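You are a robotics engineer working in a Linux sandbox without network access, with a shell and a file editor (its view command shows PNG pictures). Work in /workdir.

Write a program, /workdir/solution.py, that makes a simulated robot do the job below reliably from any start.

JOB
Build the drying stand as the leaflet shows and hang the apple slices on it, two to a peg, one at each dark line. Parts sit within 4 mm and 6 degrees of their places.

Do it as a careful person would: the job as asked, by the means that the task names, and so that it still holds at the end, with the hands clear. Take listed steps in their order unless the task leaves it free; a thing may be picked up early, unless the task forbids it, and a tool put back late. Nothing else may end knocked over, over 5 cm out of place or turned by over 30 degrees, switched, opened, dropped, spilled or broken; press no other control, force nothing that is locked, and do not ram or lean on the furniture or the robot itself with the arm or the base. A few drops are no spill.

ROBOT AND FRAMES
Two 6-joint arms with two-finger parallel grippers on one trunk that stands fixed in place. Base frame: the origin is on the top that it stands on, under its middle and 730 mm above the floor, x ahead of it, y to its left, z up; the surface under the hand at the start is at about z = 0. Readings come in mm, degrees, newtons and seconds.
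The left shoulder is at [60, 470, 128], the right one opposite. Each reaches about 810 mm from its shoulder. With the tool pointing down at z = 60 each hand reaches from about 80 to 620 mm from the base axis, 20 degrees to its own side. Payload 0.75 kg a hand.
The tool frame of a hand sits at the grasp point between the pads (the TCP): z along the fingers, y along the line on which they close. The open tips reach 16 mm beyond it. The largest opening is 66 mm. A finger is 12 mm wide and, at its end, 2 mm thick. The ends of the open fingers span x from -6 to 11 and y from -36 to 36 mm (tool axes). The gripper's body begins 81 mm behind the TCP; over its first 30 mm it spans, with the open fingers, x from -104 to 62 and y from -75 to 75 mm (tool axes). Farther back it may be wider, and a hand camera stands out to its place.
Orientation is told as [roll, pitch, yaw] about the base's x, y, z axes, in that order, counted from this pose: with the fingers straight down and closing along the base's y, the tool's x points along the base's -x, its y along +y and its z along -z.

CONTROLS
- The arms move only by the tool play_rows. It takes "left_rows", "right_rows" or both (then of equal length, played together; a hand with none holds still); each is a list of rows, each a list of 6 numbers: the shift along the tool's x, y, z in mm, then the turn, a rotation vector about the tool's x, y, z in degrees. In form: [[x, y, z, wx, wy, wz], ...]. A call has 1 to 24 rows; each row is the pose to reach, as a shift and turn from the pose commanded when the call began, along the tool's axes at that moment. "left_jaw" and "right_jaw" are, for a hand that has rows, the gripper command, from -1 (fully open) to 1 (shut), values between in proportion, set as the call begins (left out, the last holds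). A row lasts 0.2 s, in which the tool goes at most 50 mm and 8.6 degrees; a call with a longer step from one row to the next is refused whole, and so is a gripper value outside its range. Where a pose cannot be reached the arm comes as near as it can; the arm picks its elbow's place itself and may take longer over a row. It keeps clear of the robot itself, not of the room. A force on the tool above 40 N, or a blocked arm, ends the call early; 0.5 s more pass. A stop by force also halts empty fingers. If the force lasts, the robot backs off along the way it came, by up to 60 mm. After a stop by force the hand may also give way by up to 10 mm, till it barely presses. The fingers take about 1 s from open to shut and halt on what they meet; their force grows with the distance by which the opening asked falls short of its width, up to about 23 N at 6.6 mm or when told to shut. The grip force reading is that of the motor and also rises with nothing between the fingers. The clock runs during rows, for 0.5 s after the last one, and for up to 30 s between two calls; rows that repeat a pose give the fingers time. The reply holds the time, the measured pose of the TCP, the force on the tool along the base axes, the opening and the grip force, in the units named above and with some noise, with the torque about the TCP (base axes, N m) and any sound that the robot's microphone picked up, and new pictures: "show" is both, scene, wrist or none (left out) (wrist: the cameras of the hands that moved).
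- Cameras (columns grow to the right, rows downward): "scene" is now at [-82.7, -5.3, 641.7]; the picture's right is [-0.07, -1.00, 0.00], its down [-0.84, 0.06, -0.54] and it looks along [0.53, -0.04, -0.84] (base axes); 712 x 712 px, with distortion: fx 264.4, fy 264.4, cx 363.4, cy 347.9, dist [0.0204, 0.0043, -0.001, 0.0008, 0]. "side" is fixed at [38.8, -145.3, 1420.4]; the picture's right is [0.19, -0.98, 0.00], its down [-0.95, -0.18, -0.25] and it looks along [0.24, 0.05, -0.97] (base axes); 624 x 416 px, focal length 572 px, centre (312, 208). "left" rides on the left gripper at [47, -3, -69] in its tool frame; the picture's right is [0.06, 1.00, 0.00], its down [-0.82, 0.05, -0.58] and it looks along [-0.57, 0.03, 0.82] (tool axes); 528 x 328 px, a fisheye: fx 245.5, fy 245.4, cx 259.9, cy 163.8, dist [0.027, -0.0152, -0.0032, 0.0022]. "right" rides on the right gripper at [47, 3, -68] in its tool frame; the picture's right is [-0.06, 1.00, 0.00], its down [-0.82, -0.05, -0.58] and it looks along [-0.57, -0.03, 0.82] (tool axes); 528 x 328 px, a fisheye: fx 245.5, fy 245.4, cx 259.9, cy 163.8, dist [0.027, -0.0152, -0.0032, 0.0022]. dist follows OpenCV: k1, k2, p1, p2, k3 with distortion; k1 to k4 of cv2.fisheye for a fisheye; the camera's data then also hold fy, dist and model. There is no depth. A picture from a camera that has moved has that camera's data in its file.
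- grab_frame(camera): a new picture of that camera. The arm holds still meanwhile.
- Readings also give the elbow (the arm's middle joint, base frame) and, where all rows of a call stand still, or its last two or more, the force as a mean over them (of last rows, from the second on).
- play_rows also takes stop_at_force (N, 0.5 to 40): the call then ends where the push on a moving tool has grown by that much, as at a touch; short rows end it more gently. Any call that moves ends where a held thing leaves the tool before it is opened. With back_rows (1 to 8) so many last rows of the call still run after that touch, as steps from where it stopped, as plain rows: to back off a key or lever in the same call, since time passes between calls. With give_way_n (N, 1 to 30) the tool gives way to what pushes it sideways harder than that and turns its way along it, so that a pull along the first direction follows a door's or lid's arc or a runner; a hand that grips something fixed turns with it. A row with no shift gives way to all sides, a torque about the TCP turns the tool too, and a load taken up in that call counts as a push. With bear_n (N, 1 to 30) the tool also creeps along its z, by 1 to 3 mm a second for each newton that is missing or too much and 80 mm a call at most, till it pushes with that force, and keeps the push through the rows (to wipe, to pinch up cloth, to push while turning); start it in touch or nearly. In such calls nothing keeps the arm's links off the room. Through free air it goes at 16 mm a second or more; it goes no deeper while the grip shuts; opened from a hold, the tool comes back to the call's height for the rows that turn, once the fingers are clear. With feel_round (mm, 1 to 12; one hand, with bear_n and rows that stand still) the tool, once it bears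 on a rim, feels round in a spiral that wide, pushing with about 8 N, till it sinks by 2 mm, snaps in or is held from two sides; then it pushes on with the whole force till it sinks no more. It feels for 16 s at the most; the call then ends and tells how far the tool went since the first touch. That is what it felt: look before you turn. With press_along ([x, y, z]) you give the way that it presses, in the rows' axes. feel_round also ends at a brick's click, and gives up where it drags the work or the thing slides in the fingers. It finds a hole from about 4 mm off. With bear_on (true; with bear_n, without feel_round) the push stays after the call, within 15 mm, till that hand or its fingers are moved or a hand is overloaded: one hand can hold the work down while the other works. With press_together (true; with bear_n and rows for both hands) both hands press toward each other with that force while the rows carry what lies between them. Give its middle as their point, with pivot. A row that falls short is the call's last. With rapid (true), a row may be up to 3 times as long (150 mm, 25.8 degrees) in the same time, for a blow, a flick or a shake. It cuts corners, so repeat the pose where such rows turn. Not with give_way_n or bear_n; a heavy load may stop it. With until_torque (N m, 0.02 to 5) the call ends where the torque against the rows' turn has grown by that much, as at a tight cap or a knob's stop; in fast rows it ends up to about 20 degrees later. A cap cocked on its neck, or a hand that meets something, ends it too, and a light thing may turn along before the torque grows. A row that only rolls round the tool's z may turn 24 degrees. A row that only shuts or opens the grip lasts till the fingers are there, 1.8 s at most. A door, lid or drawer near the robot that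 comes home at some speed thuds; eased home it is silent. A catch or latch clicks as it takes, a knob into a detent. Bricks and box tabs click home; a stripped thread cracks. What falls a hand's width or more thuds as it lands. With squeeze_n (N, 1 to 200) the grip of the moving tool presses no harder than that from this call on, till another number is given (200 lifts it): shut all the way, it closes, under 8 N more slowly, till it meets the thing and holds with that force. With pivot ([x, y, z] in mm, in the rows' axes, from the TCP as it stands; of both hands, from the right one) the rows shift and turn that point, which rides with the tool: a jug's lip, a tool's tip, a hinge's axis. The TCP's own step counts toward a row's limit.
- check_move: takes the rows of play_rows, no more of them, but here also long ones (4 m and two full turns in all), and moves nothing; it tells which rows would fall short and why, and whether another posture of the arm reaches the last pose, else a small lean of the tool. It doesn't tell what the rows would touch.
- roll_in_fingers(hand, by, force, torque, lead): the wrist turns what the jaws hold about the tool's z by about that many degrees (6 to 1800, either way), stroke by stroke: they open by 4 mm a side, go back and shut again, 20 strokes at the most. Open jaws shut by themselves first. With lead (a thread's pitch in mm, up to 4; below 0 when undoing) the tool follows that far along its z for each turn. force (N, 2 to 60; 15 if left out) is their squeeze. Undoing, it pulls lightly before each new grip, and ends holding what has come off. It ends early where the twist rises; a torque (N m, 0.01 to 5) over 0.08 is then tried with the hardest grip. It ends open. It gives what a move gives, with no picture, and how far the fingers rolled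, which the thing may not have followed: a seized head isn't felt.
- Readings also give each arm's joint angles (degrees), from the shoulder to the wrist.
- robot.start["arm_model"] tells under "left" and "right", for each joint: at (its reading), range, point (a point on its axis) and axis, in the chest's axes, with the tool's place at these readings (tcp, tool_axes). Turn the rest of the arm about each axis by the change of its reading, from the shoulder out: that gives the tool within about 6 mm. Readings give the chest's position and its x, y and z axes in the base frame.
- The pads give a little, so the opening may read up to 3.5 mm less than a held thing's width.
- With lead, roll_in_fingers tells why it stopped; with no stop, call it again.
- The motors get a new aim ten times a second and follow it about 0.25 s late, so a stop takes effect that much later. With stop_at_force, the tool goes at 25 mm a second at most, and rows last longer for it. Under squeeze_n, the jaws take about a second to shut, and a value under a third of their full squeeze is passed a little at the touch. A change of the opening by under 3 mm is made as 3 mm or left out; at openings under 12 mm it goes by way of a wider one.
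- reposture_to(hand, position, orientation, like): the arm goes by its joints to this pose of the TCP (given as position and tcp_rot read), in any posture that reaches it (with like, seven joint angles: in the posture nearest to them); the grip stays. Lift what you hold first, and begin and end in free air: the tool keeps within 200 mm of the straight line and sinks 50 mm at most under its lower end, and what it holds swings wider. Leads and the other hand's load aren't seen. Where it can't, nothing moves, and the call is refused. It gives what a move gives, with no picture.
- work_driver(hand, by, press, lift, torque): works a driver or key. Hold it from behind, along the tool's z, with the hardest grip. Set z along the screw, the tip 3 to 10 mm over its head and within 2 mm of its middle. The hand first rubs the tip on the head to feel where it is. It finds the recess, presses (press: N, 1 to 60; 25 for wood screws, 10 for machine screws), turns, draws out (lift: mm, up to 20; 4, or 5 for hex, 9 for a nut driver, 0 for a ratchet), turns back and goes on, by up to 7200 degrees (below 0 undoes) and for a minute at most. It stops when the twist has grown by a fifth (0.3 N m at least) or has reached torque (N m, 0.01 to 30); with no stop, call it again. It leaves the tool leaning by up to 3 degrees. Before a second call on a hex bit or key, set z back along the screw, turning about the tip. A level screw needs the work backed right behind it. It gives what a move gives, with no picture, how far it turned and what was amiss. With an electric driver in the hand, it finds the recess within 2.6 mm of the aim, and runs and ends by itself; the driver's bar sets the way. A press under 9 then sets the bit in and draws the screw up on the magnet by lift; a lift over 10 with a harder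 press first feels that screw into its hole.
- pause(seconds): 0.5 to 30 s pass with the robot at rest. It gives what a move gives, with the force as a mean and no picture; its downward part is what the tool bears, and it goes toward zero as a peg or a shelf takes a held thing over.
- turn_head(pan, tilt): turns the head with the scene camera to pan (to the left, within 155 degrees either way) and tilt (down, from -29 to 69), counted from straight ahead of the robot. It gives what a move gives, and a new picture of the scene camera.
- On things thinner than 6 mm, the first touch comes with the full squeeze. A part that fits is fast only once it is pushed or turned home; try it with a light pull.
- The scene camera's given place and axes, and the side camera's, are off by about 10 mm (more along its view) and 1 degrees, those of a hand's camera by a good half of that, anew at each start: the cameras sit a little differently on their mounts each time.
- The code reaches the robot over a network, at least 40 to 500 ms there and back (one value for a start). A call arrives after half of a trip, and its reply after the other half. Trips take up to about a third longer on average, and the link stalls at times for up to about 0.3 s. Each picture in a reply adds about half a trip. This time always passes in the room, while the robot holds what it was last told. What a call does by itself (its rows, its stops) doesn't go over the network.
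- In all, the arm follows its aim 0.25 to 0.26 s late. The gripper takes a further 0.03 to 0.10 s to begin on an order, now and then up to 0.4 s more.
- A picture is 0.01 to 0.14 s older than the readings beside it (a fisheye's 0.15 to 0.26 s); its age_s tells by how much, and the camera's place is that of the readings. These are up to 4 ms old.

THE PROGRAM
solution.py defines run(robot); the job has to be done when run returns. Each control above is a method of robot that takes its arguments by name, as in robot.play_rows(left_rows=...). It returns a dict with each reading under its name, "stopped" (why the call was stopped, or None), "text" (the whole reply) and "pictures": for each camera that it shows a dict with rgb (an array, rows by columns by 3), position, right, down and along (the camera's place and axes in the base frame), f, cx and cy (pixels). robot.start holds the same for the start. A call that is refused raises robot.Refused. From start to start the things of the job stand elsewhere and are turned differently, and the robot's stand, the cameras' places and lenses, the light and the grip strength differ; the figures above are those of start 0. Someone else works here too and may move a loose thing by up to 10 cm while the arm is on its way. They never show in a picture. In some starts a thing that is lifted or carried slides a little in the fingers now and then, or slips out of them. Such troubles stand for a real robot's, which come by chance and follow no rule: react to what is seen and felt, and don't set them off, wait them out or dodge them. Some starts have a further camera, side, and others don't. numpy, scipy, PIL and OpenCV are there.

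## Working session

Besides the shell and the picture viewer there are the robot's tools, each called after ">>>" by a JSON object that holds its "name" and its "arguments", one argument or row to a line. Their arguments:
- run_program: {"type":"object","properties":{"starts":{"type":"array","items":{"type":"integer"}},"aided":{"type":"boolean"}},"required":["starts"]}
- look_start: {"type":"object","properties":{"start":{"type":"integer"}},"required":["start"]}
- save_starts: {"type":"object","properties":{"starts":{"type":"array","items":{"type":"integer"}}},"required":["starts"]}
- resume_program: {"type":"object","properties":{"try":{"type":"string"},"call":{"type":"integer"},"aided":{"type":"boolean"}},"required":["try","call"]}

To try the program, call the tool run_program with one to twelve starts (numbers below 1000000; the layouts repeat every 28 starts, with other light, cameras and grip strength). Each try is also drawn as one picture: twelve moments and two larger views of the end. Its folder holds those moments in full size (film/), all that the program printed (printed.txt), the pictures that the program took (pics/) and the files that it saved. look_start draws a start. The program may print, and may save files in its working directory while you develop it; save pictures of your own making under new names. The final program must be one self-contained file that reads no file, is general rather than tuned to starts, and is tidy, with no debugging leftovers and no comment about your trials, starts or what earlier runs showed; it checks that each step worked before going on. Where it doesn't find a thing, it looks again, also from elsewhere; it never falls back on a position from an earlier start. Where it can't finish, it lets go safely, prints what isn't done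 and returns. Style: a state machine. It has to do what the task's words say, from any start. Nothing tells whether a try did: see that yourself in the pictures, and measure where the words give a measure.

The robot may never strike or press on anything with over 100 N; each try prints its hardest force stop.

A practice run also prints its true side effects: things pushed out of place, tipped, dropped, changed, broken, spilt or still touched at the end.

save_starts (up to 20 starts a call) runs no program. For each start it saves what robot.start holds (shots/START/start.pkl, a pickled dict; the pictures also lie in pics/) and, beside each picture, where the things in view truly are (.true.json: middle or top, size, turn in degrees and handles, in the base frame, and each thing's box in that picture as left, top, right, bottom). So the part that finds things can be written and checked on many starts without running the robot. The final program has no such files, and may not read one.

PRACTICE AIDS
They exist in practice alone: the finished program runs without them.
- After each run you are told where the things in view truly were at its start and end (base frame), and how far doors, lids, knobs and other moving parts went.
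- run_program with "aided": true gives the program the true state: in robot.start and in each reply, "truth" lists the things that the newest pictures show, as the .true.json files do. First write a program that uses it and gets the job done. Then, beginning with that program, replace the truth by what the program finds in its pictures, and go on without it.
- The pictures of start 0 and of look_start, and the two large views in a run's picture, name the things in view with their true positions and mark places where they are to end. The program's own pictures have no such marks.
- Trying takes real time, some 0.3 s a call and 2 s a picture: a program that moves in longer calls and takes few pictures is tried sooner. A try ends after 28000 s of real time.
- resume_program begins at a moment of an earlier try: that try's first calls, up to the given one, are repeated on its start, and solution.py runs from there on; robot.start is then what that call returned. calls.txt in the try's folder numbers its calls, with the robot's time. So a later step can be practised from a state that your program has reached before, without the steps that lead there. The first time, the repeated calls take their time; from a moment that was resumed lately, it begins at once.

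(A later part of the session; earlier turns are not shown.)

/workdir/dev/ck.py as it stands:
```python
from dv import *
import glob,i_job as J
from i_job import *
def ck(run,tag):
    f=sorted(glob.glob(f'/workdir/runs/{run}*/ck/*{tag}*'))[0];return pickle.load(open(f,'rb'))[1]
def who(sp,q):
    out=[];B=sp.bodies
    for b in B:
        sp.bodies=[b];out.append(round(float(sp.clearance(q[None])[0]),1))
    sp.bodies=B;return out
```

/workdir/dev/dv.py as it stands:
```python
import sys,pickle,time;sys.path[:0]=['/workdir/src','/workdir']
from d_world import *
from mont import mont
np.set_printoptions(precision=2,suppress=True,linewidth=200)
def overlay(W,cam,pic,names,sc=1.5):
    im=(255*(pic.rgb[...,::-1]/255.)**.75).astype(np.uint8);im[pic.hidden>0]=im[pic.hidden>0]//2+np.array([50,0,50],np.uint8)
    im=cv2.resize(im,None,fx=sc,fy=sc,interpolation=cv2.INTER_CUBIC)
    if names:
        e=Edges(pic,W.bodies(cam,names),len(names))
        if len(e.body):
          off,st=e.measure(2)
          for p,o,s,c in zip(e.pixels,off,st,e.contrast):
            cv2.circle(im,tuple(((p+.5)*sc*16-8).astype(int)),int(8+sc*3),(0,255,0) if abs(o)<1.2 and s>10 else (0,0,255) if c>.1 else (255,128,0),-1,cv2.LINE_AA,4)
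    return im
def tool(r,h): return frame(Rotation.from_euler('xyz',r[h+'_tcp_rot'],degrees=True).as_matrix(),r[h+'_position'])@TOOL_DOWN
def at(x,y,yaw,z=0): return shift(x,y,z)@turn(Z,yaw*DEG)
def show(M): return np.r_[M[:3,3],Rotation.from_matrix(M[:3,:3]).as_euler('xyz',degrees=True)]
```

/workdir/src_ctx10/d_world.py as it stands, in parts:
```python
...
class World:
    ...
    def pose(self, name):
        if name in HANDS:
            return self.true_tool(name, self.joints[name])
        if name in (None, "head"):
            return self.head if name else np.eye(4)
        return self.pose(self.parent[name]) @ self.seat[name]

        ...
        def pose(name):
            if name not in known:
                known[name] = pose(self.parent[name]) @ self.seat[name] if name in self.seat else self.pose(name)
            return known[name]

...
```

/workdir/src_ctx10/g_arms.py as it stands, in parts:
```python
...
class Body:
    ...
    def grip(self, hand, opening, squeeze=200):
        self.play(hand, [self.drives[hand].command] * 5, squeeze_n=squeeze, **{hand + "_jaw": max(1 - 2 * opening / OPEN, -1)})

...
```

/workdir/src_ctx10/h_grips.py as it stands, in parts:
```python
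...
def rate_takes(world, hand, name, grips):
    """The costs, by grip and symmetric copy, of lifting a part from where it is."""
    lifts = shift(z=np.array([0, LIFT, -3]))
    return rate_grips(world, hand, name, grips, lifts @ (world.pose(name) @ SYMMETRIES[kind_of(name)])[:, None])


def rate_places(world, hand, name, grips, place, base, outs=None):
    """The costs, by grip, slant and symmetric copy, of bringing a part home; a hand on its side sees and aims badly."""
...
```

>>> {"name": "run_program", "arguments": {
  "starts": [112,93,94,99,100,101,102,103,104,105,106,107]
}}

```text
start 112: the program ran to its end; ended at 692 s after 339 calls; force stops 0; side effects: none; picture: runs/032_start112/film.png
truly, at the start (base frame, mm): drying stand foot middle [497.0, -120.0, 29.0], turned 180.0 degrees; forked mast middle [362.0, 287.0, 73.0], turned 162.0 degrees; cross bar middle [190.0, -94.0, 15.0], turned 88.0 degrees; drying peg middle [334.0, 147.0, 27.0], turned -101.0 degrees; cored apple slice middle [424.0, -364.0, 38.0], turned -103.0 degrees; cored apple slice middle [406.0, -442.0, 38.0], turned -103.0 degrees; drying peg middle [326.0, 104.0, 27.0], turned -101.0 degrees; cored apple slice middle [467.0, -374.0, 38.0], turned -103.0 degrees; cored apple slice middle [449.0, -451.0, 38.0], turned -103.0 degrees; drying peg middle [318.0, 65.0, 27.0], turned -101.0 degrees; cored apple slice middle [510.0, -383.0, 38.0], turned -103.0 degrees; cored apple slice middle [492.0, -461.0, 38.0], turned -103.0 degrees; drying peg middle [310.0, 24.0, 27.0], turned -101.0 degrees; cored apple slice middle [553.0, -393.0, 38.0], turned -103.0 degrees; cored apple slice middle [535.0, -471.0, 38.0], turned -103.0 degrees; peg rest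 middle [312.0, 86.0, 14.0], turned -101.0 degrees
truly, at the end (base frame, mm): drying stand foot middle [497.0, -120.0, 29.0], turned 180.0 degrees; forked mast middle [497.0, -175.0, 97.0], turned -2.0 degrees; cross bar middle [497.0, -175.0, 154.0], turned 177.0 degrees; drying peg middle [334.0, 150.0, 27.0], turned -100.0 degrees; cored apple slice middle [424.0, -364.0, 38.0], turned -103.0 degrees; cored apple slice middle [406.0, -442.0, 38.0], turned -103.0 degrees; drying peg middle [326.0, 107.0, 27.0], turned -100.0 degrees; cored apple slice middle [467.0, -374.0, 38.0], turned -103.0 degrees; cored apple slice middle [449.0, -451.0, 38.0], turned -103.0 degrees; drying peg middle [318.0, 67.0, 27.0], turned -100.0 degrees; cored apple slice middle [510.0, -383.0, 38.0], turned -103.0 degrees; cored apple slice middle [492.0, -461.0, 38.0], turned -103.0 degrees; drying peg middle [311.0, 26.0, 27.0], turned -100.0 degrees; cored apple slice middle [553.0, -393.0, 38.0], turned -103.0 degrees; cored apple slice middle [535.0, -471.0, 38.0], turned -103.0 degrees; slice rack middle [479.0, -417.0, 12.0], turned -103.0 degrees
undone ['hole 1', 'hole 2', 'hole 3', 'hole 4', 'inner line of peg 3', 'inner line of peg 1', 'inner line of peg 4', 'inner line of peg 2', 'outer line of peg 3', 'outer line of peg 1', 'outer line of peg 4', 'outer line of peg 2'] end DONE 2 calls 339 real 736

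start 93: the program ran to its end; ended at 1327 s after 587 calls; force stops 0; side effects: none; picture: runs/032_start93/film.png
truly, at the start (base frame, mm): drying stand foot middle [455.0, -136.0, 29.0], turned -95.0 degrees; forked mast middle [277.0, 116.0, 73.0], turned -81.0 degrees; cross bar middle [151.0, -53.0, 15.0], turned -85.0 degrees; drying peg middle [491.0, 211.0, 27.0], turned -107.0 degrees; cored apple slice middle [458.0, -399.0, 38.0], turned -115.0 degrees; cored apple slice middle [425.0, -471.0, 38.0], turned -115.0 degrees; drying peg middle [478.0, 170.0, 27.0], turned -107.0 degrees; cored apple slice middle [498.0, -417.0, 38.0], turned -115.0 degrees; cored apple slice middle [465.0, -490.0, 38.0], turned -115.0 degrees; drying peg middle [466.0, 131.0, 27.0], turned -107.0 degrees; cored apple slice middle [538.0, -435.0, 38.0], turned -115.0 degrees; cored apple slice middle [505.0, -508.0, 38.0], turned -115.0 degrees; drying peg middle [454.0, 91.0, 27.0], turned -107.0 degrees; cored apple slice middle [578.0, -454.0, 38.0], turned -115.0 degrees; cored apple slice middle [545.0, -526.0, 38.0], turned -115.0 degrees; peg rest middle [463.0, 154.0, 14.0], turned -107.0 degrees
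truly, at the end (base frame, mm): drying stand foot middle [361.0, -165.0, 29.0], turned -94.0 degrees; forked mast middle [414.0, -169.0, 97.0], turned -94.0 degrees; cross bar middle [413.0, -169.0, 155.0], turned 86.0 degrees; drying peg middle [348.0, -288.0, 148.0], turned 83.0 degrees; cored apple slice middle [375.0, -44.0, 143.0], turned 90.0 degrees; cored apple slice middle [362.0, -211.0, 143.0], turned 88.0 degrees; drying peg middle [353.0, -210.0, 148.0], turned 84.0 degrees; cored apple slice middle [369.0, -123.0, 143.0], turned 88.0 degrees; cored apple slice middle [356.0, -289.0, 143.0], turned -98.0 degrees; drying peg middle [359.0, -121.0, 148.0], turned -103.0 degrees; cored apple slice middle [327.0, -40.0, 138.0], turned 95.0 degrees; cored apple slice middle [316.0, -206.0, 138.0], turned 87.0 degrees; drying peg middle [364.0, -43.0, 148.0], turned -96.0 degrees; cored apple slice middle [322.0, -119.0, 138.0], turned 90.0 degrees; cored apple slice middle [313.0, -285.0, 138.0], turned 86.0 degrees; slice rack middle [500.0, -462.0, 12.0], turned -115.0 degrees
undone [] end DONE 14 calls 587 real 1468

start 94: the program ran to its end; ended at 1376 s after 609 calls; force stops 0; side effects: none; picture: runs/032_start94/film.png
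truly, at the start (base frame, mm): drying stand foot middle [441.0, -90.0, 29.0], turned -94.0 degrees; forked mast middle [305.0, 167.0, 73.0], turned 2.0 degrees; cross bar middle [222.0, -65.0, 15.0], turned 98.0 degrees; drying peg middle [445.0, 311.0, 27.0], turned -101.0 degrees; cored apple slice middle [348.0, -372.0, 38.0], turned -99.0 degrees; cored apple slice middle [336.0, -451.0, 38.0], turned -99.0 degrees; drying peg middle [437.0, 269.0, 27.0], turned -101.0 degrees; cored apple slice middle [392.0, -379.0, 38.0], turned -99.0 degrees; cored apple slice middle [380.0, -458.0, 38.0], turned -99.0 degrees; drying peg middle [430.0, 229.0, 27.0], turned -101.0 degrees; cored apple slice middle [435.0, -385.0, 38.0], turned -99.0 degrees; cored apple slice middle [424.0, -464.0, 38.0], turned -99.0 degrees; drying peg middle [422.0, 188.0, 27.0], turned -101.0 degrees; cored apple slice middle [479.0, -392.0, 38.0], turned -99.0 degrees; cored apple slice middle [467.0, -471.0, 38.0], turned -99.0 degrees; peg rest middle [424.0, 251.0, 14.0], turned -101.0 degrees
truly, at the end (base frame, mm): drying stand foot middle [441.0, -90.0, 29.0], turned -94.0 degrees; forked mast middle [494.0, -94.0, 97.0], turned -94.0 degrees; cross bar middle [492.0, -94.0, 155.0], turned 86.0 degrees; drying peg middle [428.0, -214.0, 148.0], turned 81.0 degrees; cored apple slice middle [453.0, 36.0, 143.0], turned 100.0 degrees; cored apple slice middle [442.0, -136.0, 143.0], turned -94.0 degrees; drying peg middle [433.0, -135.0, 148.0], turned 85.0 degrees; cored apple slice middle [446.0, -43.0, 143.0], turned -94.0 degrees; cored apple slice middle [436.0, -215.0, 143.0], turned 87.0 degrees; drying peg middle [438.0, -44.0, 148.0], turned -100.0 degrees; cored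 apple slice middle [406.0, 39.0, 138.0], turned 91.0 degrees; cored apple slice middle [396.0, -131.0, 138.0], turned 88.0 degrees; drying peg middle [443.0, 36.0, 148.0], turned -100.0 degrees; cored apple slice middle [399.0, -39.0, 138.0], turned 91.0 degrees; cored apple slice middle [393.0, -210.0, 138.0], turned -96.0 degrees; slice rack middle [407.0, -422.0, 12.0], turned -99.0 degrees
undone [] end DONE 14 calls 609 real 1498

start 99: the program ran to its end; ended at 1253 s after 629 calls; force stops 0; side effects: none; picture: runs/032_start99/film.png
truly, at the start (base frame, mm): drying stand foot middle [552.0, -181.0, 29.0], turned -173.0 degrees; forked mast middle [230.0, -189.0, 73.0], turned -164.0 degrees; cross bar middle [305.0, 21.0, 15.0], turned -174.0 degrees; drying peg middle [456.0, 218.0, 27.0], turned -118.0 degrees; cored apple slice middle [399.0, -453.0, 38.0], turned -63.0 degrees; cored apple slice middle [436.0, -525.0, 38.0], turned -63.0 degrees; drying peg middle [436.0, 180.0, 27.0], turned -118.0 degrees; cored apple slice middle [439.0, -433.0, 38.0], turned -63.0 degrees; cored apple slice middle [475.0, -505.0, 38.0], turned -63.0 degrees; drying peg middle [417.0, 144.0, 27.0], turned -118.0 degrees; cored apple slice middle [478.0, -413.0, 38.0], turned -63.0 degrees; cored apple slice middle [514.0, -485.0, 38.0], turned -63.0 degrees; drying peg middle [397.0, 107.0, 27.0], turned -118.0 degrees; cored apple slice middle [517.0, -393.0, 38.0], turned -63.0 degrees; cored apple slice middle [553.0, -465.0, 38.0], turned -63.0 degrees; peg rest middle [417.0, 167.0, 14.0], turned -118.0 degrees
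truly, at the end (base frame, mm): drying stand foot middle [552.0, -181.0, 29.0], turned -173.0 degrees; forked mast middle [558.0, -234.0, 97.0], turned -173.0 degrees; cross bar middle [558.0, -232.0, 155.0], turned -173.0 degrees; drying peg middle [425.0, -190.0, 148.0], turned 10.0 degrees; cored apple slice middle [507.0, -189.0, 143.0], turned 13.0 degrees; cored apple slice middle [673.0, -169.0, 143.0], turned 15.0 degrees; drying peg middle [507.0, -180.0, 148.0], turned 8.0 degrees; cored apple slice middle [426.0, -199.0, 143.0], turned 11.0 degrees; cored apple slice middle [597.0, -180.0, 143.0], turned 31.0 degrees; drying peg middle [595.0, -169.0, 148.0], turned -174.0 degrees; cored apple slice middle [502.0, -144.0, 138.0], turned 12.0 degrees; cored apple slice middle [668.0, -123.0, 138.0], turned 166.0 degrees; drying peg middle [673.0, -160.0, 148.0], turned -170.0 degrees; cored apple slice middle [421.0, -155.0, 138.0], turned 12.0 degrees; cored apple slice middle [591.0, -134.0, 138.0], turned 16.0 degrees; slice rack middle [476.0, -459.0, 12.0], turned -63.0 degrees
undone [] end DONE 14 calls 629 real 1501

start 100: the program ran to its end; ended at 1249 s after 610 calls; force stops 0; side effects: none; picture: runs/032_start100/film.png
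truly, at the start (base frame, mm): drying stand foot middle [342.0, -53.0, 29.0], turned 0.0 degrees; forked mast middle [53.0, 269.0, 73.0], turned 83.0 degrees; cross bar middle [-6.0, 131.0, 15.0], turned 161.0 degrees; drying peg middle [233.0, 361.0, 27.0], turned -114.0 degrees; cored apple slice middle [155.0, -229.0, 38.0], turned -99.0 degrees; cored apple slice middle [143.0, -308.0, 38.0], turned -99.0 degrees; drying peg middle [215.0, 321.0, 27.0], turned -114.0 degrees; cored apple slice middle [199.0, -236.0, 38.0], turned -99.0 degrees; cored apple slice middle [187.0, -315.0, 38.0], turned -99.0 degrees; drying peg middle [199.0, 284.0, 27.0], turned -114.0 degrees; cored apple slice middle [242.0, -243.0, 38.0], turned -99.0 degrees; cored apple slice middle [230.0, -322.0, 38.0], turned -99.0 degrees; drying peg middle [182.0, 246.0, 27.0], turned -114.0 degrees; cored apple slice middle [286.0, -249.0, 38.0], turned -99.0 degrees; cored apple slice middle [274.0, -328.0, 38.0], turned -99.0 degrees; leaflet middle [484.0, 383.0, 133.0], turned -97.0 degrees
truly, at the end (base frame, mm): drying stand foot middle [342.0, -53.0, 29.0], turned 0.0 degrees; forked mast middle [342.0, 1.0, 97.0], turned 180.0 degrees; cross bar middle [342.0, -1.0, 155.0], turned 180.0 degrees; drying peg middle [216.0, -57.0, 148.0], turned -2.0 degrees; cored apple slice middle [297.0, -92.0, 138.0], turned -178.0 degrees; cored apple slice middle [296.0, -51.0, 143.0], turned 177.0 degrees; drying peg middle [296.0, -59.0, 148.0], turned -2.0 degrees; cored apple slice middle [465.0, -95.0, 138.0], turned 177.0 degrees; cored apple slice middle [467.0, -48.0, 143.0], turned 174.0 degrees; drying peg middle [387.0, -59.0, 148.0], turned -179.0 degrees; cored apple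 slice middle [215.0, -94.0, 138.0], turned -180.0 degrees; cored apple slice middle [215.0, -47.0, 143.0], turned 0.0 degrees; drying peg middle [466.0, -59.0, 148.0], turned 178.0 degrees; cored apple slice middle [386.0, -95.0, 138.0], turned -4.0 degrees; cored apple slice middle [386.0, -49.0, 143.0], turned -7.0 degrees; leaflet middle [484.0, 383.0, 133.0], turned -97.0 degrees
undone [] end DONE 14 calls 610 real 1428

start 101: the program ran to its end; ended at 1143 s after 555 calls; force stops 0; side effects: none; picture: runs/032_start101/film.png
truly, at the start (base frame, mm): drying stand foot middle [363.0, -134.0, 29.0], turned -96.0 degrees; forked mast middle [438.0, 259.0, 73.0], turned -89.0 degrees; cross bar middle [166.0, -81.0, 15.0], turned 101.0 degrees; drying peg middle [287.0, 229.0, 27.0], turned -74.0 degrees; cored apple slice middle [340.0, -392.0, 38.0], turned -93.0 degrees; cored apple slice middle [336.0, -472.0, 38.0], turned -93.0 degrees; drying peg middle [300.0, 187.0, 27.0], turned -74.0 degrees; cored apple slice middle [384.0, -394.0, 38.0], turned -93.0 degrees; cored apple slice middle [379.0, -474.0, 38.0], turned -93.0 degrees; drying peg middle [311.0, 148.0, 27.0], turned -74.0 degrees; cored apple slice middle [428.0, -397.0, 38.0], turned -93.0 degrees; cored apple slice middle [423.0, -476.0, 38.0], turned -93.0 degrees; drying peg middle [323.0, 108.0, 27.0], turned -74.0 degrees; cored apple slice middle [472.0, -399.0, 38.0], turned -93.0 degrees; cored apple slice middle [467.0, -479.0, 38.0], turned -93.0 degrees; slice rack middle [404.0, -435.0, 12.0], turned -93.0 degrees
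truly, at the end (base frame, mm): drying stand foot middle [363.0, -134.0, 29.0], turned -96.0 degrees; forked mast middle [416.0, -139.0, 97.0], turned -96.0 degrees; cross bar middle [414.0, -139.0, 155.0], turned -96.0 degrees; drying peg middle [344.0, -258.0, 148.0], turned 83.0 degrees; cored apple slice middle [380.0, -9.0, 143.0], turned 90.0 degrees; cored apple slice middle [362.0, -181.0, 143.0], turned 87.0 degrees; drying peg middle [352.0, -179.0, 148.0], turned -96.0 degrees; cored apple slice middle [372.0, -90.0, 143.0], turned 86.0 degrees; cored apple slice middle [353.0, -258.0, 143.0], turned -98.0 degrees; drying peg middle [362.0, -88.0, 148.0], turned -101.0 degrees; cored apple slice middle [334.0, -6.0, 138.0], turned 86.0 degrees; cored apple slice middle [316.0, -176.0, 138.0], turned 86.0 degrees; drying peg middle [370.0, -9.0, 148.0], turned -97.0 degrees; cored apple slice middle [326.0, -82.0, 138.0], turned 84.0 degrees; cored apple slice middle [307.0, -254.0, 138.0], turned 86.0 degrees; slice rack middle [403.0, -435.0, 12.0], turned -93.0 degrees
undone [] end DONE 14 calls 555 real 1293

start 102: the program ran to its end; ended at 1203 s after 551 calls; force stops 0; side effects: none; picture: runs/032_start102/film.png
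truly, at the start (base frame, mm): drying stand foot middle [460.0, -133.0, 29.0], turned -90.0 degrees; forked mast middle [212.0, -168.0, 73.0], turned -37.0 degrees; cross bar middle [316.0, -181.0, 15.0], turned -83.0 degrees; drying peg middle [395.0, 231.0, 27.0], turned -91.0 degrees; cored apple slice middle [292.0, -409.0, 38.0], turned -102.0 degrees; cored apple slice middle [275.0, -487.0, 38.0], turned -102.0 degrees; drying peg middle [394.0, 188.0, 27.0], turned -91.0 degrees; cored apple slice middle [335.0, -418.0, 38.0], turned -102.0 degrees; cored apple slice middle [318.0, -496.0, 38.0], turned -102.0 degrees; drying peg middle [394.0, 147.0, 27.0], turned -91.0 degrees; cored apple slice middle [378.0, -427.0, 38.0], turned -102.0 degrees; cored apple slice middle [361.0, -506.0, 38.0], turned -102.0 degrees; drying peg middle [394.0, 105.0, 27.0], turned -91.0 degrees; cored apple slice middle [421.0, -437.0, 38.0], turned -102.0 degrees; cored apple slice middle [404.0, -515.0, 38.0], turned -102.0 degrees; peg rest middle [384.0, 167.0, 14.0], turned -91.0 degrees
truly, at the end (base frame, mm): drying stand foot middle [460.0, -133.0, 29.0], turned -90.0 degrees; forked mast middle [514.0, -133.0, 97.0], turned -90.0 degrees; cross bar middle [512.0, -134.0, 155.0], turned -90.0 degrees; drying peg middle [455.0, -259.0, 148.0], turned 89.0 degrees; cored apple slice middle [463.0, -11.0, 143.0], turned 98.0 degrees; cored apple slice middle [464.0, -180.0, 143.0], turned -87.0 degrees; drying peg middle [455.0, -179.0, 148.0], turned 92.0 degrees; cored apple slice middle [464.0, -88.0, 143.0], turned 96.0 degrees; cored apple slice middle [464.0, -258.0, 143.0], turned 92.0 degrees; drying peg middle [455.0, -89.0, 148.0], turned -94.0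 degrees; cored apple slice middle [419.0, -11.0, 138.0], turned -87.0 degrees; cored apple slice middle [418.0, -180.0, 138.0], turned -90.0 degrees; drying peg middle [456.0, -10.0, 148.0], turned -92.0 degrees; cored apple slice middle [417.0, -88.0, 138.0], turned -91.0 degrees; cored apple slice middle [417.0, -259.0, 138.0], turned -92.0 degrees; slice rack middle [348.0, -462.0, 12.0], turned -102.0 degrees
undone [] end DONE 14 calls 551 real 1320

start 103: the program ran to its end; ended at 1346 s after 625 calls; force stops 0; side effects: none; picture: runs/032_start103/film.png
truly, at the start (base frame, mm): drying stand foot middle [528.0, -124.0, 29.0], turned -2.0 degrees; forked mast middle [347.0, 283.0, 73.0], turned -116.0 degrees; cross bar middle [187.0, -255.0, 15.0], turned 121.0 degrees; drying peg middle [382.0, 152.0, 27.0], turned -122.0 degrees; cored apple slice middle [411.0, -302.0, 38.0], turned -85.0 degrees; cored apple slice middle [418.0, -382.0, 38.0], turned -85.0 degrees; drying peg middle [359.0, 115.0, 27.0], turned -122.0 degrees; cored apple slice middle [455.0, -299.0, 38.0], turned -85.0 degrees; cored apple slice middle [462.0, -378.0, 38.0], turned -85.0 degrees; drying peg middle [337.0, 81.0, 27.0], turned -122.0 degrees; cored apple slice middle [498.0, -295.0, 38.0], turned -85.0 degrees; cored apple slice middle [505.0, -374.0, 38.0], turned -85.0 degrees; drying peg middle [315.0, 46.0, 27.0], turned -122.0 degrees; cored apple slice middle [542.0, -291.0, 38.0], turned -85.0 degrees; cored apple slice middle [549.0, -371.0, 38.0], turned -85.0 degrees; peg rest middle [340.0, 104.0, 14.0], turned -122.0 degrees
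truly, at the end (base frame, mm): drying stand foot middle [528.0, -124.0, 29.0], turned -2.0 degrees; forked mast middle [530.0, -70.0, 97.0], turned 178.0 degrees; cross bar middle [529.0, -72.0, 155.0], turned -3.0 degrees; drying peg middle [403.0, -124.0, 148.0], turned -11.0 degrees; cored apple slice middle [652.0, -126.0, 143.0], turned -18.0 degrees; cored apple slice middle [480.0, -117.0, 143.0], turned -11.0 degrees; drying peg middle [481.0, -127.0, 148.0], turned -36.0 degrees; cored apple slice middle [571.0, -123.0, 143.0], turned -15.0 degrees; cored apple slice middle [403.0, -115.0, 143.0], turned 178.0 degrees; drying peg middle [570.0, -131.0, 148.0], turned -14.0 degrees; cored apple slice middle [649.0, -172.0, 138.0], turned -18.0 degrees; cored apple slice middle [478.0, -164.0, 138.0], turned 177.0 degrees; drying peg middle [651.0, -134.0, 148.0], turned -151.0 degrees; cored apple slice middle [568.0, -168.0, 138.0], turned 174.0 degrees; cored apple slice middle [401.0, -160.0, 138.0], turned -6.0 degrees; slice rack middle [478.0, -337.0, 12.0], turned -86.0 degrees
undone [] end DONE 14 calls 625 real 1493

start 104: the program ran to its end; ended at 1207 s after 571 calls; force stops 0; side effects: none; picture: runs/032_start104/film.png
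truly, at the start (base frame, mm): drying stand foot middle [392.0, -114.0, 29.0], turned 96.0 degrees; forked mast middle [154.0, -118.0, 73.0], turned 151.0 degrees; cross bar middle [238.0, -103.0, 15.0], turned -93.0 degrees; drying peg middle [432.0, 292.0, 27.0], turned -85.0 degrees; cored apple slice middle [367.0, -403.0, 38.0], turned -65.0 degrees; cored apple slice middle [401.0, -475.0, 38.0], turned -65.0 degrees; drying peg middle [436.0, 248.0, 27.0], turned -85.0 degrees; cored apple slice middle [406.0, -384.0, 38.0], turned -65.0 degrees; cored apple slice middle [441.0, -456.0, 38.0], turned -65.0 degrees; drying peg middle [440.0, 208.0, 27.0], turned -85.0 degrees; cored apple slice middle [446.0, -365.0, 38.0], turned -65.0 degrees; cored apple slice middle [480.0, -438.0, 38.0], turned -65.0 degrees; drying peg middle [444.0, 166.0, 27.0], turned -85.0 degrees; cored apple slice middle [486.0, -346.0, 38.0], turned -65.0 degrees; cored apple slice middle [520.0, -419.0, 38.0], turned -65.0 degrees; slice rack middle [443.0, -411.0, 12.0], turned -65.0 degrees
truly, at the end (base frame, mm): drying stand foot middle [457.0, -95.0, 29.0], turned 96.0 degrees; forked mast middle [404.0, -100.0, 97.0], turned -84.0 degrees; cross bar middle [405.0, -100.0, 155.0], turned 96.0 degrees; drying peg middle [475.0, -221.0, 148.0], turned 125.0 degrees; cored apple slice middle [458.0, -143.0, 143.0], turned -93.0 degrees; cored apple slice middle [442.0, 29.0, 143.0], turned 74.0 degrees; drying peg middle [467.0, -141.0, 148.0], turned 122.0 degrees; cored apple slice middle [466.0, -222.0, 143.0], turned -93.0 degrees; cored apple slice middle [448.0, -49.0, 143.0], turned 81.0 degrees; drying peg middle [458.0, -49.0, 148.0], turned 101.0 degrees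; cored apple slice middle [504.0, -140.0, 138.0], turned 87.0 degrees; cored apple slice middle [485.0, 33.0, 138.0], turned -83.0 degrees; drying peg middle [450.0, 29.0, 148.0], turned 96.0 degrees; cored apple slice middle [510.0, -218.0, 138.0], turned 74.0 degrees; cored apple slice middle [495.0, -45.0, 138.0], turned 87.0 degrees; slice rack middle [442.0, -411.0, 12.0], turned -65.0 degrees
undone [] end DONE 14 calls 571 real 1381

start 105: the program ran to its end; ended at 1031 s after 539 calls; force stops 0; side effects: none; picture: runs/032_start105/film.png
truly, at the start (base frame, mm): drying stand foot middle [441.0, -151.0, 29.0], turned -87.0 degrees; forked mast middle [298.0, 8.0, 73.0], turned -78.0 degrees; cross bar middle [205.0, -149.0, 15.0], turned 98.0 degrees; drying peg middle [448.0, 195.0, 27.0], turned -77.0 degrees; cored apple slice middle [392.0, -432.0, 38.0], turned -88.0 degrees; cored apple slice middle [395.0, -512.0, 38.0], turned -88.0 degrees; drying peg middle [458.0, 153.0, 27.0], turned -77.0 degrees; cored apple slice middle [436.0, -430.0, 38.0], turned -88.0 degrees; cored apple slice middle [439.0, -510.0, 38.0], turned -88.0 degrees; drying peg middle [467.0, 114.0, 27.0], turned -77.0 degrees; cored apple slice middle [480.0, -428.0, 38.0], turned -88.0 degrees; cored apple slice middle [483.0, -508.0, 38.0], turned -88.0 degrees; drying peg middle [477.0, 73.0, 27.0], turned -77.0 degrees; cored apple slice middle [524.0, -426.0, 38.0], turned -88.0 degrees; cored apple slice middle [527.0, -506.0, 38.0], turned -88.0 degrees; peg rest middle [453.0, 131.0, 14.0], turned -77.0 degrees
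truly, at the end (base frame, mm): drying stand foot middle [441.0, -151.0, 29.0], turned -87.0 degrees; forked mast middle [494.0, -148.0, 97.0], turned -87.0 degrees; cross bar middle [492.0, -148.0, 155.0], turned -87.0 degrees; drying peg middle [442.0, -276.0, 148.0], turned 93.0 degrees; cored apple slice middle [447.0, -196.0, 143.0], turned -86.0 degrees; cored apple slice middle [437.0, -28.0, 143.0], turned -84.0 degrees; drying peg middle [436.0, -197.0, 148.0], turned 95.0 degrees; cored apple slice middle [450.0, -275.0, 143.0], turned -89.0 degrees; cored apple slice middle [442.0, -108.0, 143.0], turned -85.0 degrees; drying peg middle [433.0, -109.0, 148.0], turned -86.0 degrees; cored apple slice middle [400.0, -200.0, 137.0], turned -89.0 degrees; cored apple slice middle [390.0, -29.0, 138.0], turned 100.0 degrees; drying peg middle [429.0, -27.0, 148.0], turned -88.0 degrees; cored apple slice middle [403.0, -277.0, 138.0], turned -91.0 degrees; cored apple slice middle [396.0, -112.0, 138.0], turned -85.0 degrees; slice rack middle [456.0, -469.0, 12.0], turned -88.0 degrees
undone [] end DONE 14 calls 539 real 1244

start 106: the program ran to its end; ended at 1242 s after 587 calls; force stops 0; side effects: none; picture: runs/032_start106/film.png
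truly, at the start (base frame, mm): drying stand foot middle [434.0, -222.0, 29.0], turned 8.0 degrees; forked mast middle [269.0, 158.0, 73.0], turned 43.0 degrees; cross bar middle [398.0, -48.0, 15.0], turned -177.0 degrees; drying peg middle [464.0, 184.0, 27.0], turned -83.0 degrees; cored apple slice middle [232.0, -387.0, 38.0], turned -95.0 degrees; cored apple slice middle [224.0, -467.0, 38.0], turned -95.0 degrees; drying peg middle [469.0, 140.0, 27.0], turned -83.0 degrees; cored apple slice middle [275.0, -391.0, 38.0], turned -95.0 degrees; cored apple slice middle [268.0, -471.0, 38.0], turned -95.0 degrees; drying peg middle [474.0, 100.0, 27.0], turned -83.0 degrees; cored apple slice middle [319.0, -395.0, 38.0], turned -95.0 degrees; cored apple slice middle [311.0, -475.0, 38.0], turned -95.0 degrees; drying peg middle [479.0, 59.0, 27.0], turned -83.0 degrees; cored apple slice middle [363.0, -400.0, 38.0], turned -95.0 degrees; cored apple slice middle [355.0, -479.0, 38.0], turned -95.0 degrees; peg rest middle [462.0, 119.0, 14.0], turned -83.0 degrees
truly, at the end (base frame, mm): drying stand foot middle [434.0, -222.0, 29.0], turned 8.0 degrees; forked mast middle [426.0, -169.0, 97.0], turned 8.0 degrees; cross bar middle [426.0, -170.0, 155.0], turned -172.0 degrees; drying peg middle [308.0, -244.0, 148.0], turned -175.0 degrees; cored apple slice middle [559.0, -200.0, 143.0], turned 4.0 degrees; cored apple slice middle [387.0, -223.0, 143.0], turned -175.0 degrees; drying peg middle [389.0, -234.0, 148.0], turned -172.0 degrees; cored apple slice middle [479.0, -213.0, 143.0], turned 7.0 degrees; cored apple slice middle [307.0, -235.0, 143.0], turned 5.0 degrees; drying peg middle [479.0, -221.0, 148.0], turned -1.0 degrees; cored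 apple slice middle [566.0, -247.0, 138.0], turned 5.0 degrees; cored apple slice middle [393.0, -271.0, 138.0], turned 6.0 degrees; drying peg middle [560.0, -210.0, 148.0], turned 5.0 degrees; cored apple slice middle [485.0, -259.0, 138.0], turned 4.0 degrees; cored apple slice middle [312.0, -280.0, 138.0], turned 3.0 degrees; slice rack middle [293.0, -433.0, 12.0], turned -95.0 degrees
undone [] end DONE 14 calls 587 real 1422

start 107: the program ran to its end; ended at 1156 s after 568 calls; force stops 0; side effects: none; picture: runs/032_start107/film.png
truly, at the start (base frame, mm): drying stand foot middle [403.0, -136.0, 29.0], turned 87.0 degrees; forked mast middle [206.0, -50.0, 73.0], turned 20.0 degrees; cross bar middle [234.0, -449.0, 15.0], turned 89.0 degrees; drying peg middle [393.0, 222.0, 27.0], turned -87.0 degrees; cored apple slice middle [367.0, -390.0, 38.0], turned -102.0 degrees; cored apple slice middle [351.0, -468.0, 38.0], turned -102.0 degrees; drying peg middle [396.0, 179.0, 27.0], turned -87.0 degrees; cored apple slice middle [410.0, -399.0, 38.0], turned -102.0 degrees; cored apple slice middle [394.0, -477.0, 38.0], turned -102.0 degrees; drying peg middle [398.0, 138.0, 27.0], turned -87.0 degrees; cored apple slice middle [453.0, -407.0, 38.0], turned -102.0 degrees; cored apple slice middle [437.0, -486.0, 38.0], turned -102.0 degrees; drying peg middle [401.0, 96.0, 27.0], turned -87.0 degrees; cored apple slice middle [496.0, -416.0, 38.0], turned -102.0 degrees; cored apple slice middle [480.0, -495.0, 38.0], turned -102.0 degrees; peg rest middle [387.0, 158.0, 14.0], turned -87.0 degrees
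truly, at the end (base frame, mm): drying stand foot middle [403.0, -136.0, 29.0], turned 87.0 degrees; forked mast middle [350.0, -133.0, 97.0], turned -93.0 degrees; cross bar middle [352.0, -133.0, 155.0], turned -93.0 degrees; drying peg middle [402.0, -262.0, 148.0], turned 96.0 degrees; cored apple slice middle [407.0, -11.0, 143.0], turned -101.0 degrees; cored apple slice middle [397.0, -181.0, 143.0], turned -96.0 degrees; drying peg middle [406.0, -182.0, 148.0], turned 117.0 degrees; cored apple slice middle [403.0, -92.0, 143.0], turned -97.0 degrees; cored apple slice middle [392.0, -261.0, 143.0], turned 81.0 degrees; drying peg middle [411.0, -93.0, 148.0], turned -64.0 degrees; cored apple slice middle [454.0, -15.0, 138.0], turned -99.0 degrees; cored apple slice middle [443.0, -186.0, 138.0], turned -95.0 degrees; drying peg middle [416.0, -13.0, 148.0], turned 90.0 degrees; cored apple slice middle [448.0, -95.0, 138.0], turned -101.0 degrees; cored apple slice middle [439.0, -264.0, 138.0], turned -96.0 degrees; slice rack middle [423.0, -442.0, 12.0], turned -101.0 degrees
undone [] end DONE 14 calls 568 real 1302
```

```bash
cd /workdir; python dev/sm.py 032_start112 | cut -c1-220 | tail -70
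```

```text
# 032_start112

c24 s L>R lp32,16,p-1, [-0. 0. -1.3 -0.2 -0.6 0. ]
c83 f R lp8,p-0, [ 0.1 -0. -0.2 0. 0.8 0.4]
c114 h1 R lp16,p
   !! Trouble in PUSH: the bar is not where it should be <m113 c143 r p3:0.94>
    RECOVER WITHDRAW29, lp
   !! Trouble in PUSH: the bar is not where it should be <m123 c161 r p3:0.93>
    RECOVER WITHDRAW28, lp
   !! Trouble in PUSH: the bar is not where it should be <m133 c177 r p3:0.94>
    RECOVER WITHDRAW29, lp15,p
   !! Trouble in PUSH: the bar is not where it should be <m145 c195 r p3:0.94>
    RECOVER WITHDRAW30, lp
   !! Trouble in PUSH: the bar is not where it should be <m155 c211 r p3:0.96>
    RECOVER WITHDRAW29, lp
   !! Trouble in PUSH: the bar is not where it should be <m165 c229 r p3:0.95>
    RECOVER WITHDRAW31, lp16,p
   !! Trouble in PUSH: the bar is not where it should be <m177 c248 r p3:0.94>
    RECOVER WITHDRAW29, lp
   !! Trouble in PUSH: the bar is not where it should be <m187 c264 r p3:0.94>
    RECOVER WITHDRAW30, lp
   !! Trouble in PUSH: the bar is not where it should be <m197 c282 r p3:0.99>
    RECOVER WITHDRAW30, lp
   !! Trouble in PUSH: the bar is not where it should be <m207 c300 r p3:0.95>
    RECOVER WITHDRAW29, lp
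   !! Trouble in PUSH: the bar is not where it should be <m217 c316 r p3:0.95>
    RECOVER GIVE_UP30,
   !! undone ['hole 1', 'hole 2', 'hole 3', 'hole 4', 'inner line of peg 3', 'inner line of peg 1', 'inner line of peg 4', 'inner line of peg 2', 'outer lin
   
```

View /workdir/runs/032_start101/film.png

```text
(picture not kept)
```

```bash
cd /workdir; grep -n -A32 "c114" runs/032_start112/log.txt | grep -v "moved" | head -50 | cut -c1-200; grep -B22 -A12 -m1 "Trouble in PUSH" runs/032_start112/log.txt | cut -c1-200
```

```text
166:   m98 c114 r foot:1.00 mast:0.85 bar:0.92
167-seated [ 0.1 -0.  -0.2  0.   0.8  0.4]
168:== c114 t275 real265 CHOOSE bar fork None
169:== c114 t275 real265 PICK bar hole 1 None
171-   m99 c117 r rest:0.81 p0:0.70 p1:0.90 p2:0.94 p3:0.93
173-   m100 c119 r rest:0.76 p0:0.76 p1:0.77 p2:0.92 p3:0.96
179-   m101 c128 r p3:0.80
180-== c128 t325 real336 DECIDE peg3 hole 1 right
181-== c128 t325 real336 BRING peg3 hole 1 right
183-   m102 c131 r foot:1.00
184-   m103 c131 r p3:0.97
185-== c131 t334 real345 LINE_UP peg3 hole 1 right
187-   m104 c133 r foot:1.00
188-   m105 c133 r p3:0.94
189-   m106 c136 r foot:0.97
190-   m107 c136 r p3:0.96
191-== c139 t346 real356 PUSH peg3 hole 1 right
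192-push [  0.2 -23.3   1.1  -0.2  -0.1   0.2]
193-   m108 c141 r foot:0.94
194-   m109 c141 r p3:0.96
195-     [  2.2 -16.2   1.2   0.   -0.    0.1] [12.2, 7.1, 1.7]
196-== c141 t349 real360 PUSH peg3 hole 1 right
197-push [  2.2 -16.2   1.2   0.   -0.    0.1]
198-   m110 c143 r foot:0.90 bar:0.00
199-   m111 c143 r foot:0.90 bar:0.00
200-   m112 c143 r foot:0.92 bar:0.00
201-   m113 c143 r p3:0.94
== c128 t325 real336 DECIDE peg3 hole 1 right
== c128 t325 real336 BRING peg3 hole 1 right
      c130 r moved 326.0 miss 3.68 mm 0.75 deg [-0.06  0.52 -0.79 -0.31 -0.4   0.29] [-1  1 -1 -1 -1  1]
   m102 c131 r foot:1.00
   m103 c131 r p3:0.97
== c131 t334 real345 LINE_UP peg3 hole 1 right
      c132 r moved 10.7 miss 3.09 mm 0.82 deg [-0.14 -0.17  0.22  0.15  0.75  0.06] [-1 -1  1 -1  1 -1]
   m104 c133 r foot:1.00
   m105 c133 r p3:0.94
   m106 c136 r foot:0.97
   m107 c136 r p3:0.96
== c139 t346 real356 PUSH peg3 hole 1 right
push [  0.2 -23.3   1.1  -0.2  -0.1   0.2]
   m108 c141 r foot:0.94
   m109 c141 r p3:0.96
     [  2.2 -16.2   1.2   0.   -0.    0.1] [12.2, 7.1, 1.7]
== c141 t349 real360 PUSH peg3 hole 1 right
push [  2.2 -16.2   1.2   0.   -0.    0.1]
   m110 c143 r foot:0.90 bar:0.00
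   m111 c143 r foot:0.90 bar:0.00
   m112 c143 r foot:0.92 bar:0.00
   m113 c143 r p3:0.94
Trouble in PUSH: the bar is not where it should be
== c143 t352 real364 RECOVER peg3 hole 1 right
== c147 t359 real371 WITHDRAW peg3 hole 1 right
   m114 c150 r foot:1.00
   m115 c150 r p3:0.96
     [  6.2 -29.4  15.    0.4   0.4  -0.1] [-8.8, -5.6, -2.1]
      c151 r moved 13.7 miss 6.10 mm 0.07 deg [ 0.19 -1.    0.88 -0.21  0.09  0.24] [ 1  1 -1 -1  1  1]
== c151 t366 real377 LINE_UP peg3 hole 1 right
      c152 r moved 20.6 miss 1.70 mm 0.21 deg [-0.01  0.36 -0.79 -0.01  0.24 -0.06] [-1  1  1  1 -1 -1]
   m116 c153 r foot:1.00
   m117 c153 r p3:0.95
   m118 c156 r foot:0.96
   m119 c156 r p3:0.94
```

```bash
cd /workdir/dev; python lk.py 032_start112 1.4 2 98 98r 102 102r 108 108r 110b 110r
```

```text
(no output)
```

View /workdir/v/a.png

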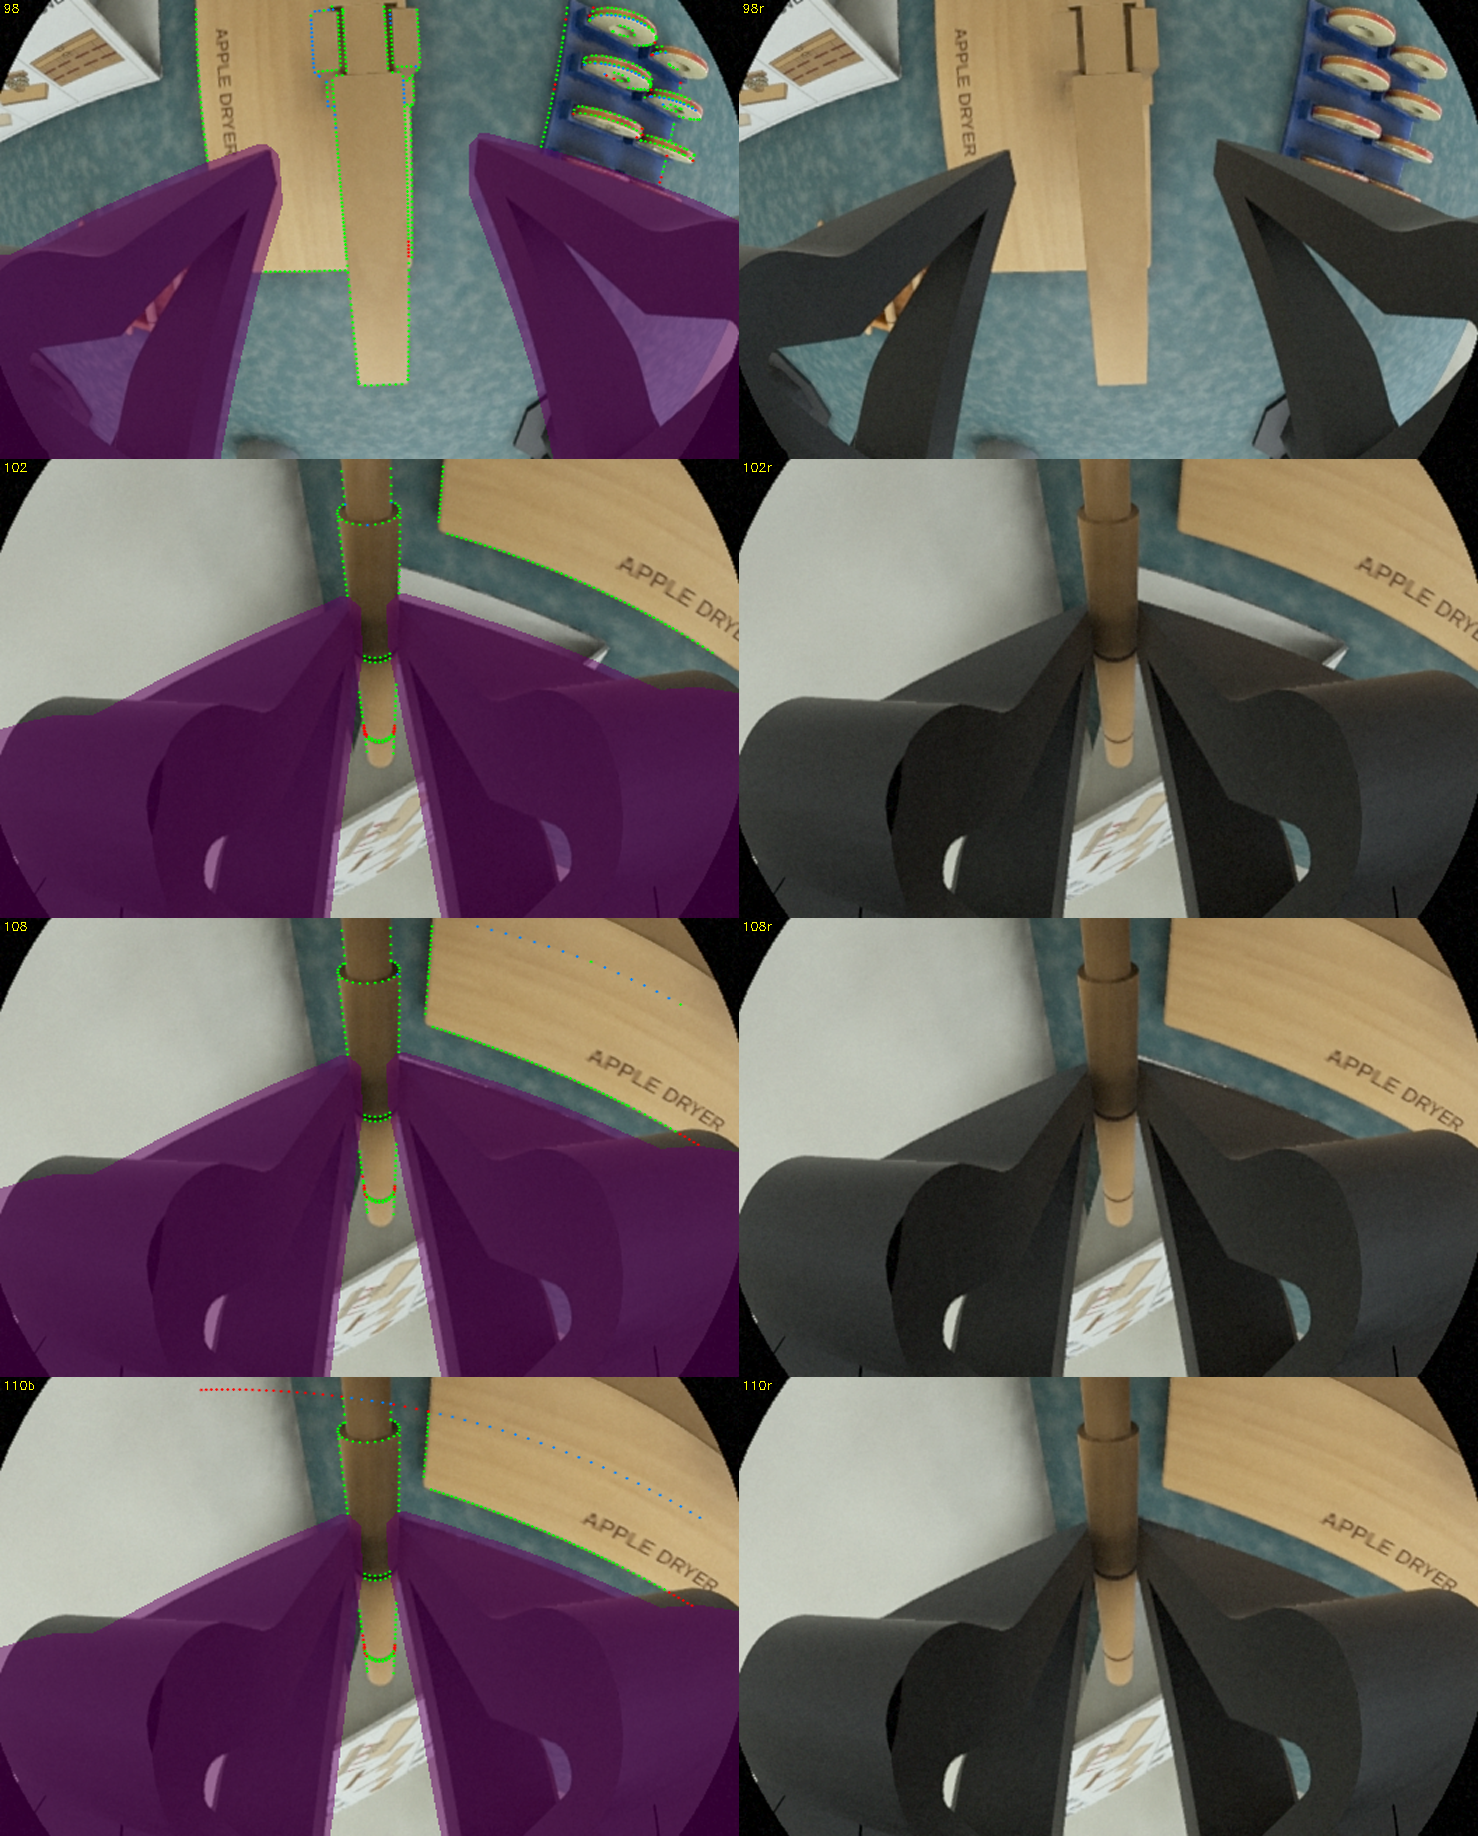

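```bash
cd /workdir/dev; cat > t91.py <<'EOF'
from ck import *
SPEC=[(y,side,lean,short) for y in (-21,-34,-74) for side in (-90,90) for lean in (-35,-20,0,15,30,38,45,60) for short in (6,12)]
if __name__=='__main__':
  j=ck('032_start112','0114_PICK');W=j.world;p=PLACES['hole 1'];G=GRIPS['peg']
  print({h:show(W.seat[h+' camera']) for h in HANDS})
  for goal in('hole 1','hole 2','hole 3','hole 4'):
    p=PLACES[goal];print(goal)
    for hand in HANDS:
      pl=rate_places(W,hand,'peg3',G,p,W.pose('bar')).min((1,2));tk=rate_takes(W,hand,'peg3',G).min(1)
      for i in np.argsort(pl+[g.cost for g in G])[:7]:
        if np.isfinite(pl[i]): print('  ',hand[0],SPEC[i],'own %.1f place %.1f take %.1f'%(G[i].cost,pl[i],tk[i]))
EOF
python t91.py; python - <<'EOF'
import sys;sys.path.insert(0,'/workdir/dev')
from ck import *
j=ck('032_start112','0128_DECIDE');print(show(j.grip.pose),j.plan.cost)
EOF
```

```text
{'right': array([ 39.66,   0.01, -63.61, -35.79,  -0.33,  93.4 ]), 'left': array([ 48.77,   0.06, -70.11, -35.34,   0.09,  86.56])}
hole 1
   r (-21, -90, 15, 12) own 6.6 place 11.5 take inf
   r (-21, -90, 15, 6) own 5.1 place 13.1 take inf
   r (-34, -90, -20, 12) own 13.8 place 11.8 take 1.9
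   r (-34, 90, 15, 12) own 11.0 place 18.1 take 0.7
   r (-34, -90, 15, 6) own 11.6 place 19.4 take 0.2
   r (-34, -90, 15, 12) own 13.1 place 18.2 take 0.1
   r (-21, 90, -20, 12) own 12.4 place 23.4 take inf
hole 2
   r (-21, -90, 15, 6) own 5.1 place 3.7 take inf
   r (-21, -90, -20, 12) own 7.3 place 2.1 take inf
   r (-21, -90, 15, 12) own 6.6 place 3.3 take inf
   r (-21, -90, 0, 12) own 8.1 place 3.1 take inf
   r (-21, -90, 30, 6) own 1.9 place 10.2 take inf
   r (-34, 90, 15, 12) own 11.0 place 1.7 take 0.7
   r (-21, -90, 30, 12) own 3.4 place 9.4 take inf
   l (-21, -90, 45, 12) own 3.2 place 18.8 take inf
   l (-34, -90, 38, 12) own 6.4 place 16.0 take 0.2
   l (-34, -90, 45, 6) own 1.7 place 21.2 take 1.4
   l (-21, -90, 45, 6) own 1.7 place 21.7 take inf
   l (-34, -90, 38, 6) own 4.9 place 19.0 take 1.2
   l (-34, -90, 45, 12) own 3.2 place 21.8 take 0.3
   l (-21, -90, 38, 12) own 3.1 place 22.2 take inf
hole 3
   r (-21, -90, 30, 6) own 1.9 place 2.8 take inf
   r (-21, -90, 15, 6) own 5.1 place 0.7 take inf
   r (-21, -90, -20, 6) own 5.8 place 0.1 take inf
   r (-21, -90, 30, 12) own 3.4 place 2.9 take inf
   r (-21, -90, 0, 6) own 6.6 place 0.1 take inf
   r (-21, -90, 15, 12) own 6.6 place 0.7 take inf
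   r (-21, -90, 38, 6) own 1.6 place 5.9 take inf
   l (-34, -90, 60, 6) own 2.3 place 3.5 take inf
   l (-21, -90, 60, 6) own 2.3 place 3.5 take inf
   l (-34, -90, 60, 12) own 3.8 place 3.4 take inf
   l (-21, -90, 60, 12) own 3.8 place 3.5 take inf
   l (-34, -90, 45, 12) own 3.2 place 4.7 take 0.3
   l (-34, -90, 45, 6) own 1.7 place 7.0 take 1.4
   l (-21, -90, 38, 12) own 3.1 place 7.2 take inf
hole 4
   r (-21, -90, 30, 6) own 1.9 place 2.3 take inf
   r (-21, -90, 15, 6) own 5.1 place 0.2 take inf
   r (-21, -90, -20, 6) own 5.8 place 0.1 take inf
   r (-21, -90, 30, 12) own 3.4 place 2.7 take inf
   r (-21, -90, 0, 6) own 6.6 place 0.0 take inf
   r (-21, -90, 38, 6) own 1.6 place 5.3 take inf
   r (-21, -90, 15, 12) own 6.6 place 0.3 take inf
   l (-34, -90, 60, 6) own 2.3 place 0.5 take inf
   l (-34, -90, 45, 6) own 1.7 place 1.3 take 1.4
   l (-21, -90, 60, 6) own 2.3 place 0.8 take inf
   l (-34, -90, 45, 12) own 3.2 place 0.9 take 0.3
   l (-34, -90, 60, 12) own 3.8 place 0.5 take inf
   l (-21, -90, 60, 12) own 3.8 place 0.6 take inf
   l (-21, -90, 38, 6) own 1.6 place 2.9 take inf
[ -0.   -29.9   11.28 180.    20.    90.  ] 27.43024953891364
```

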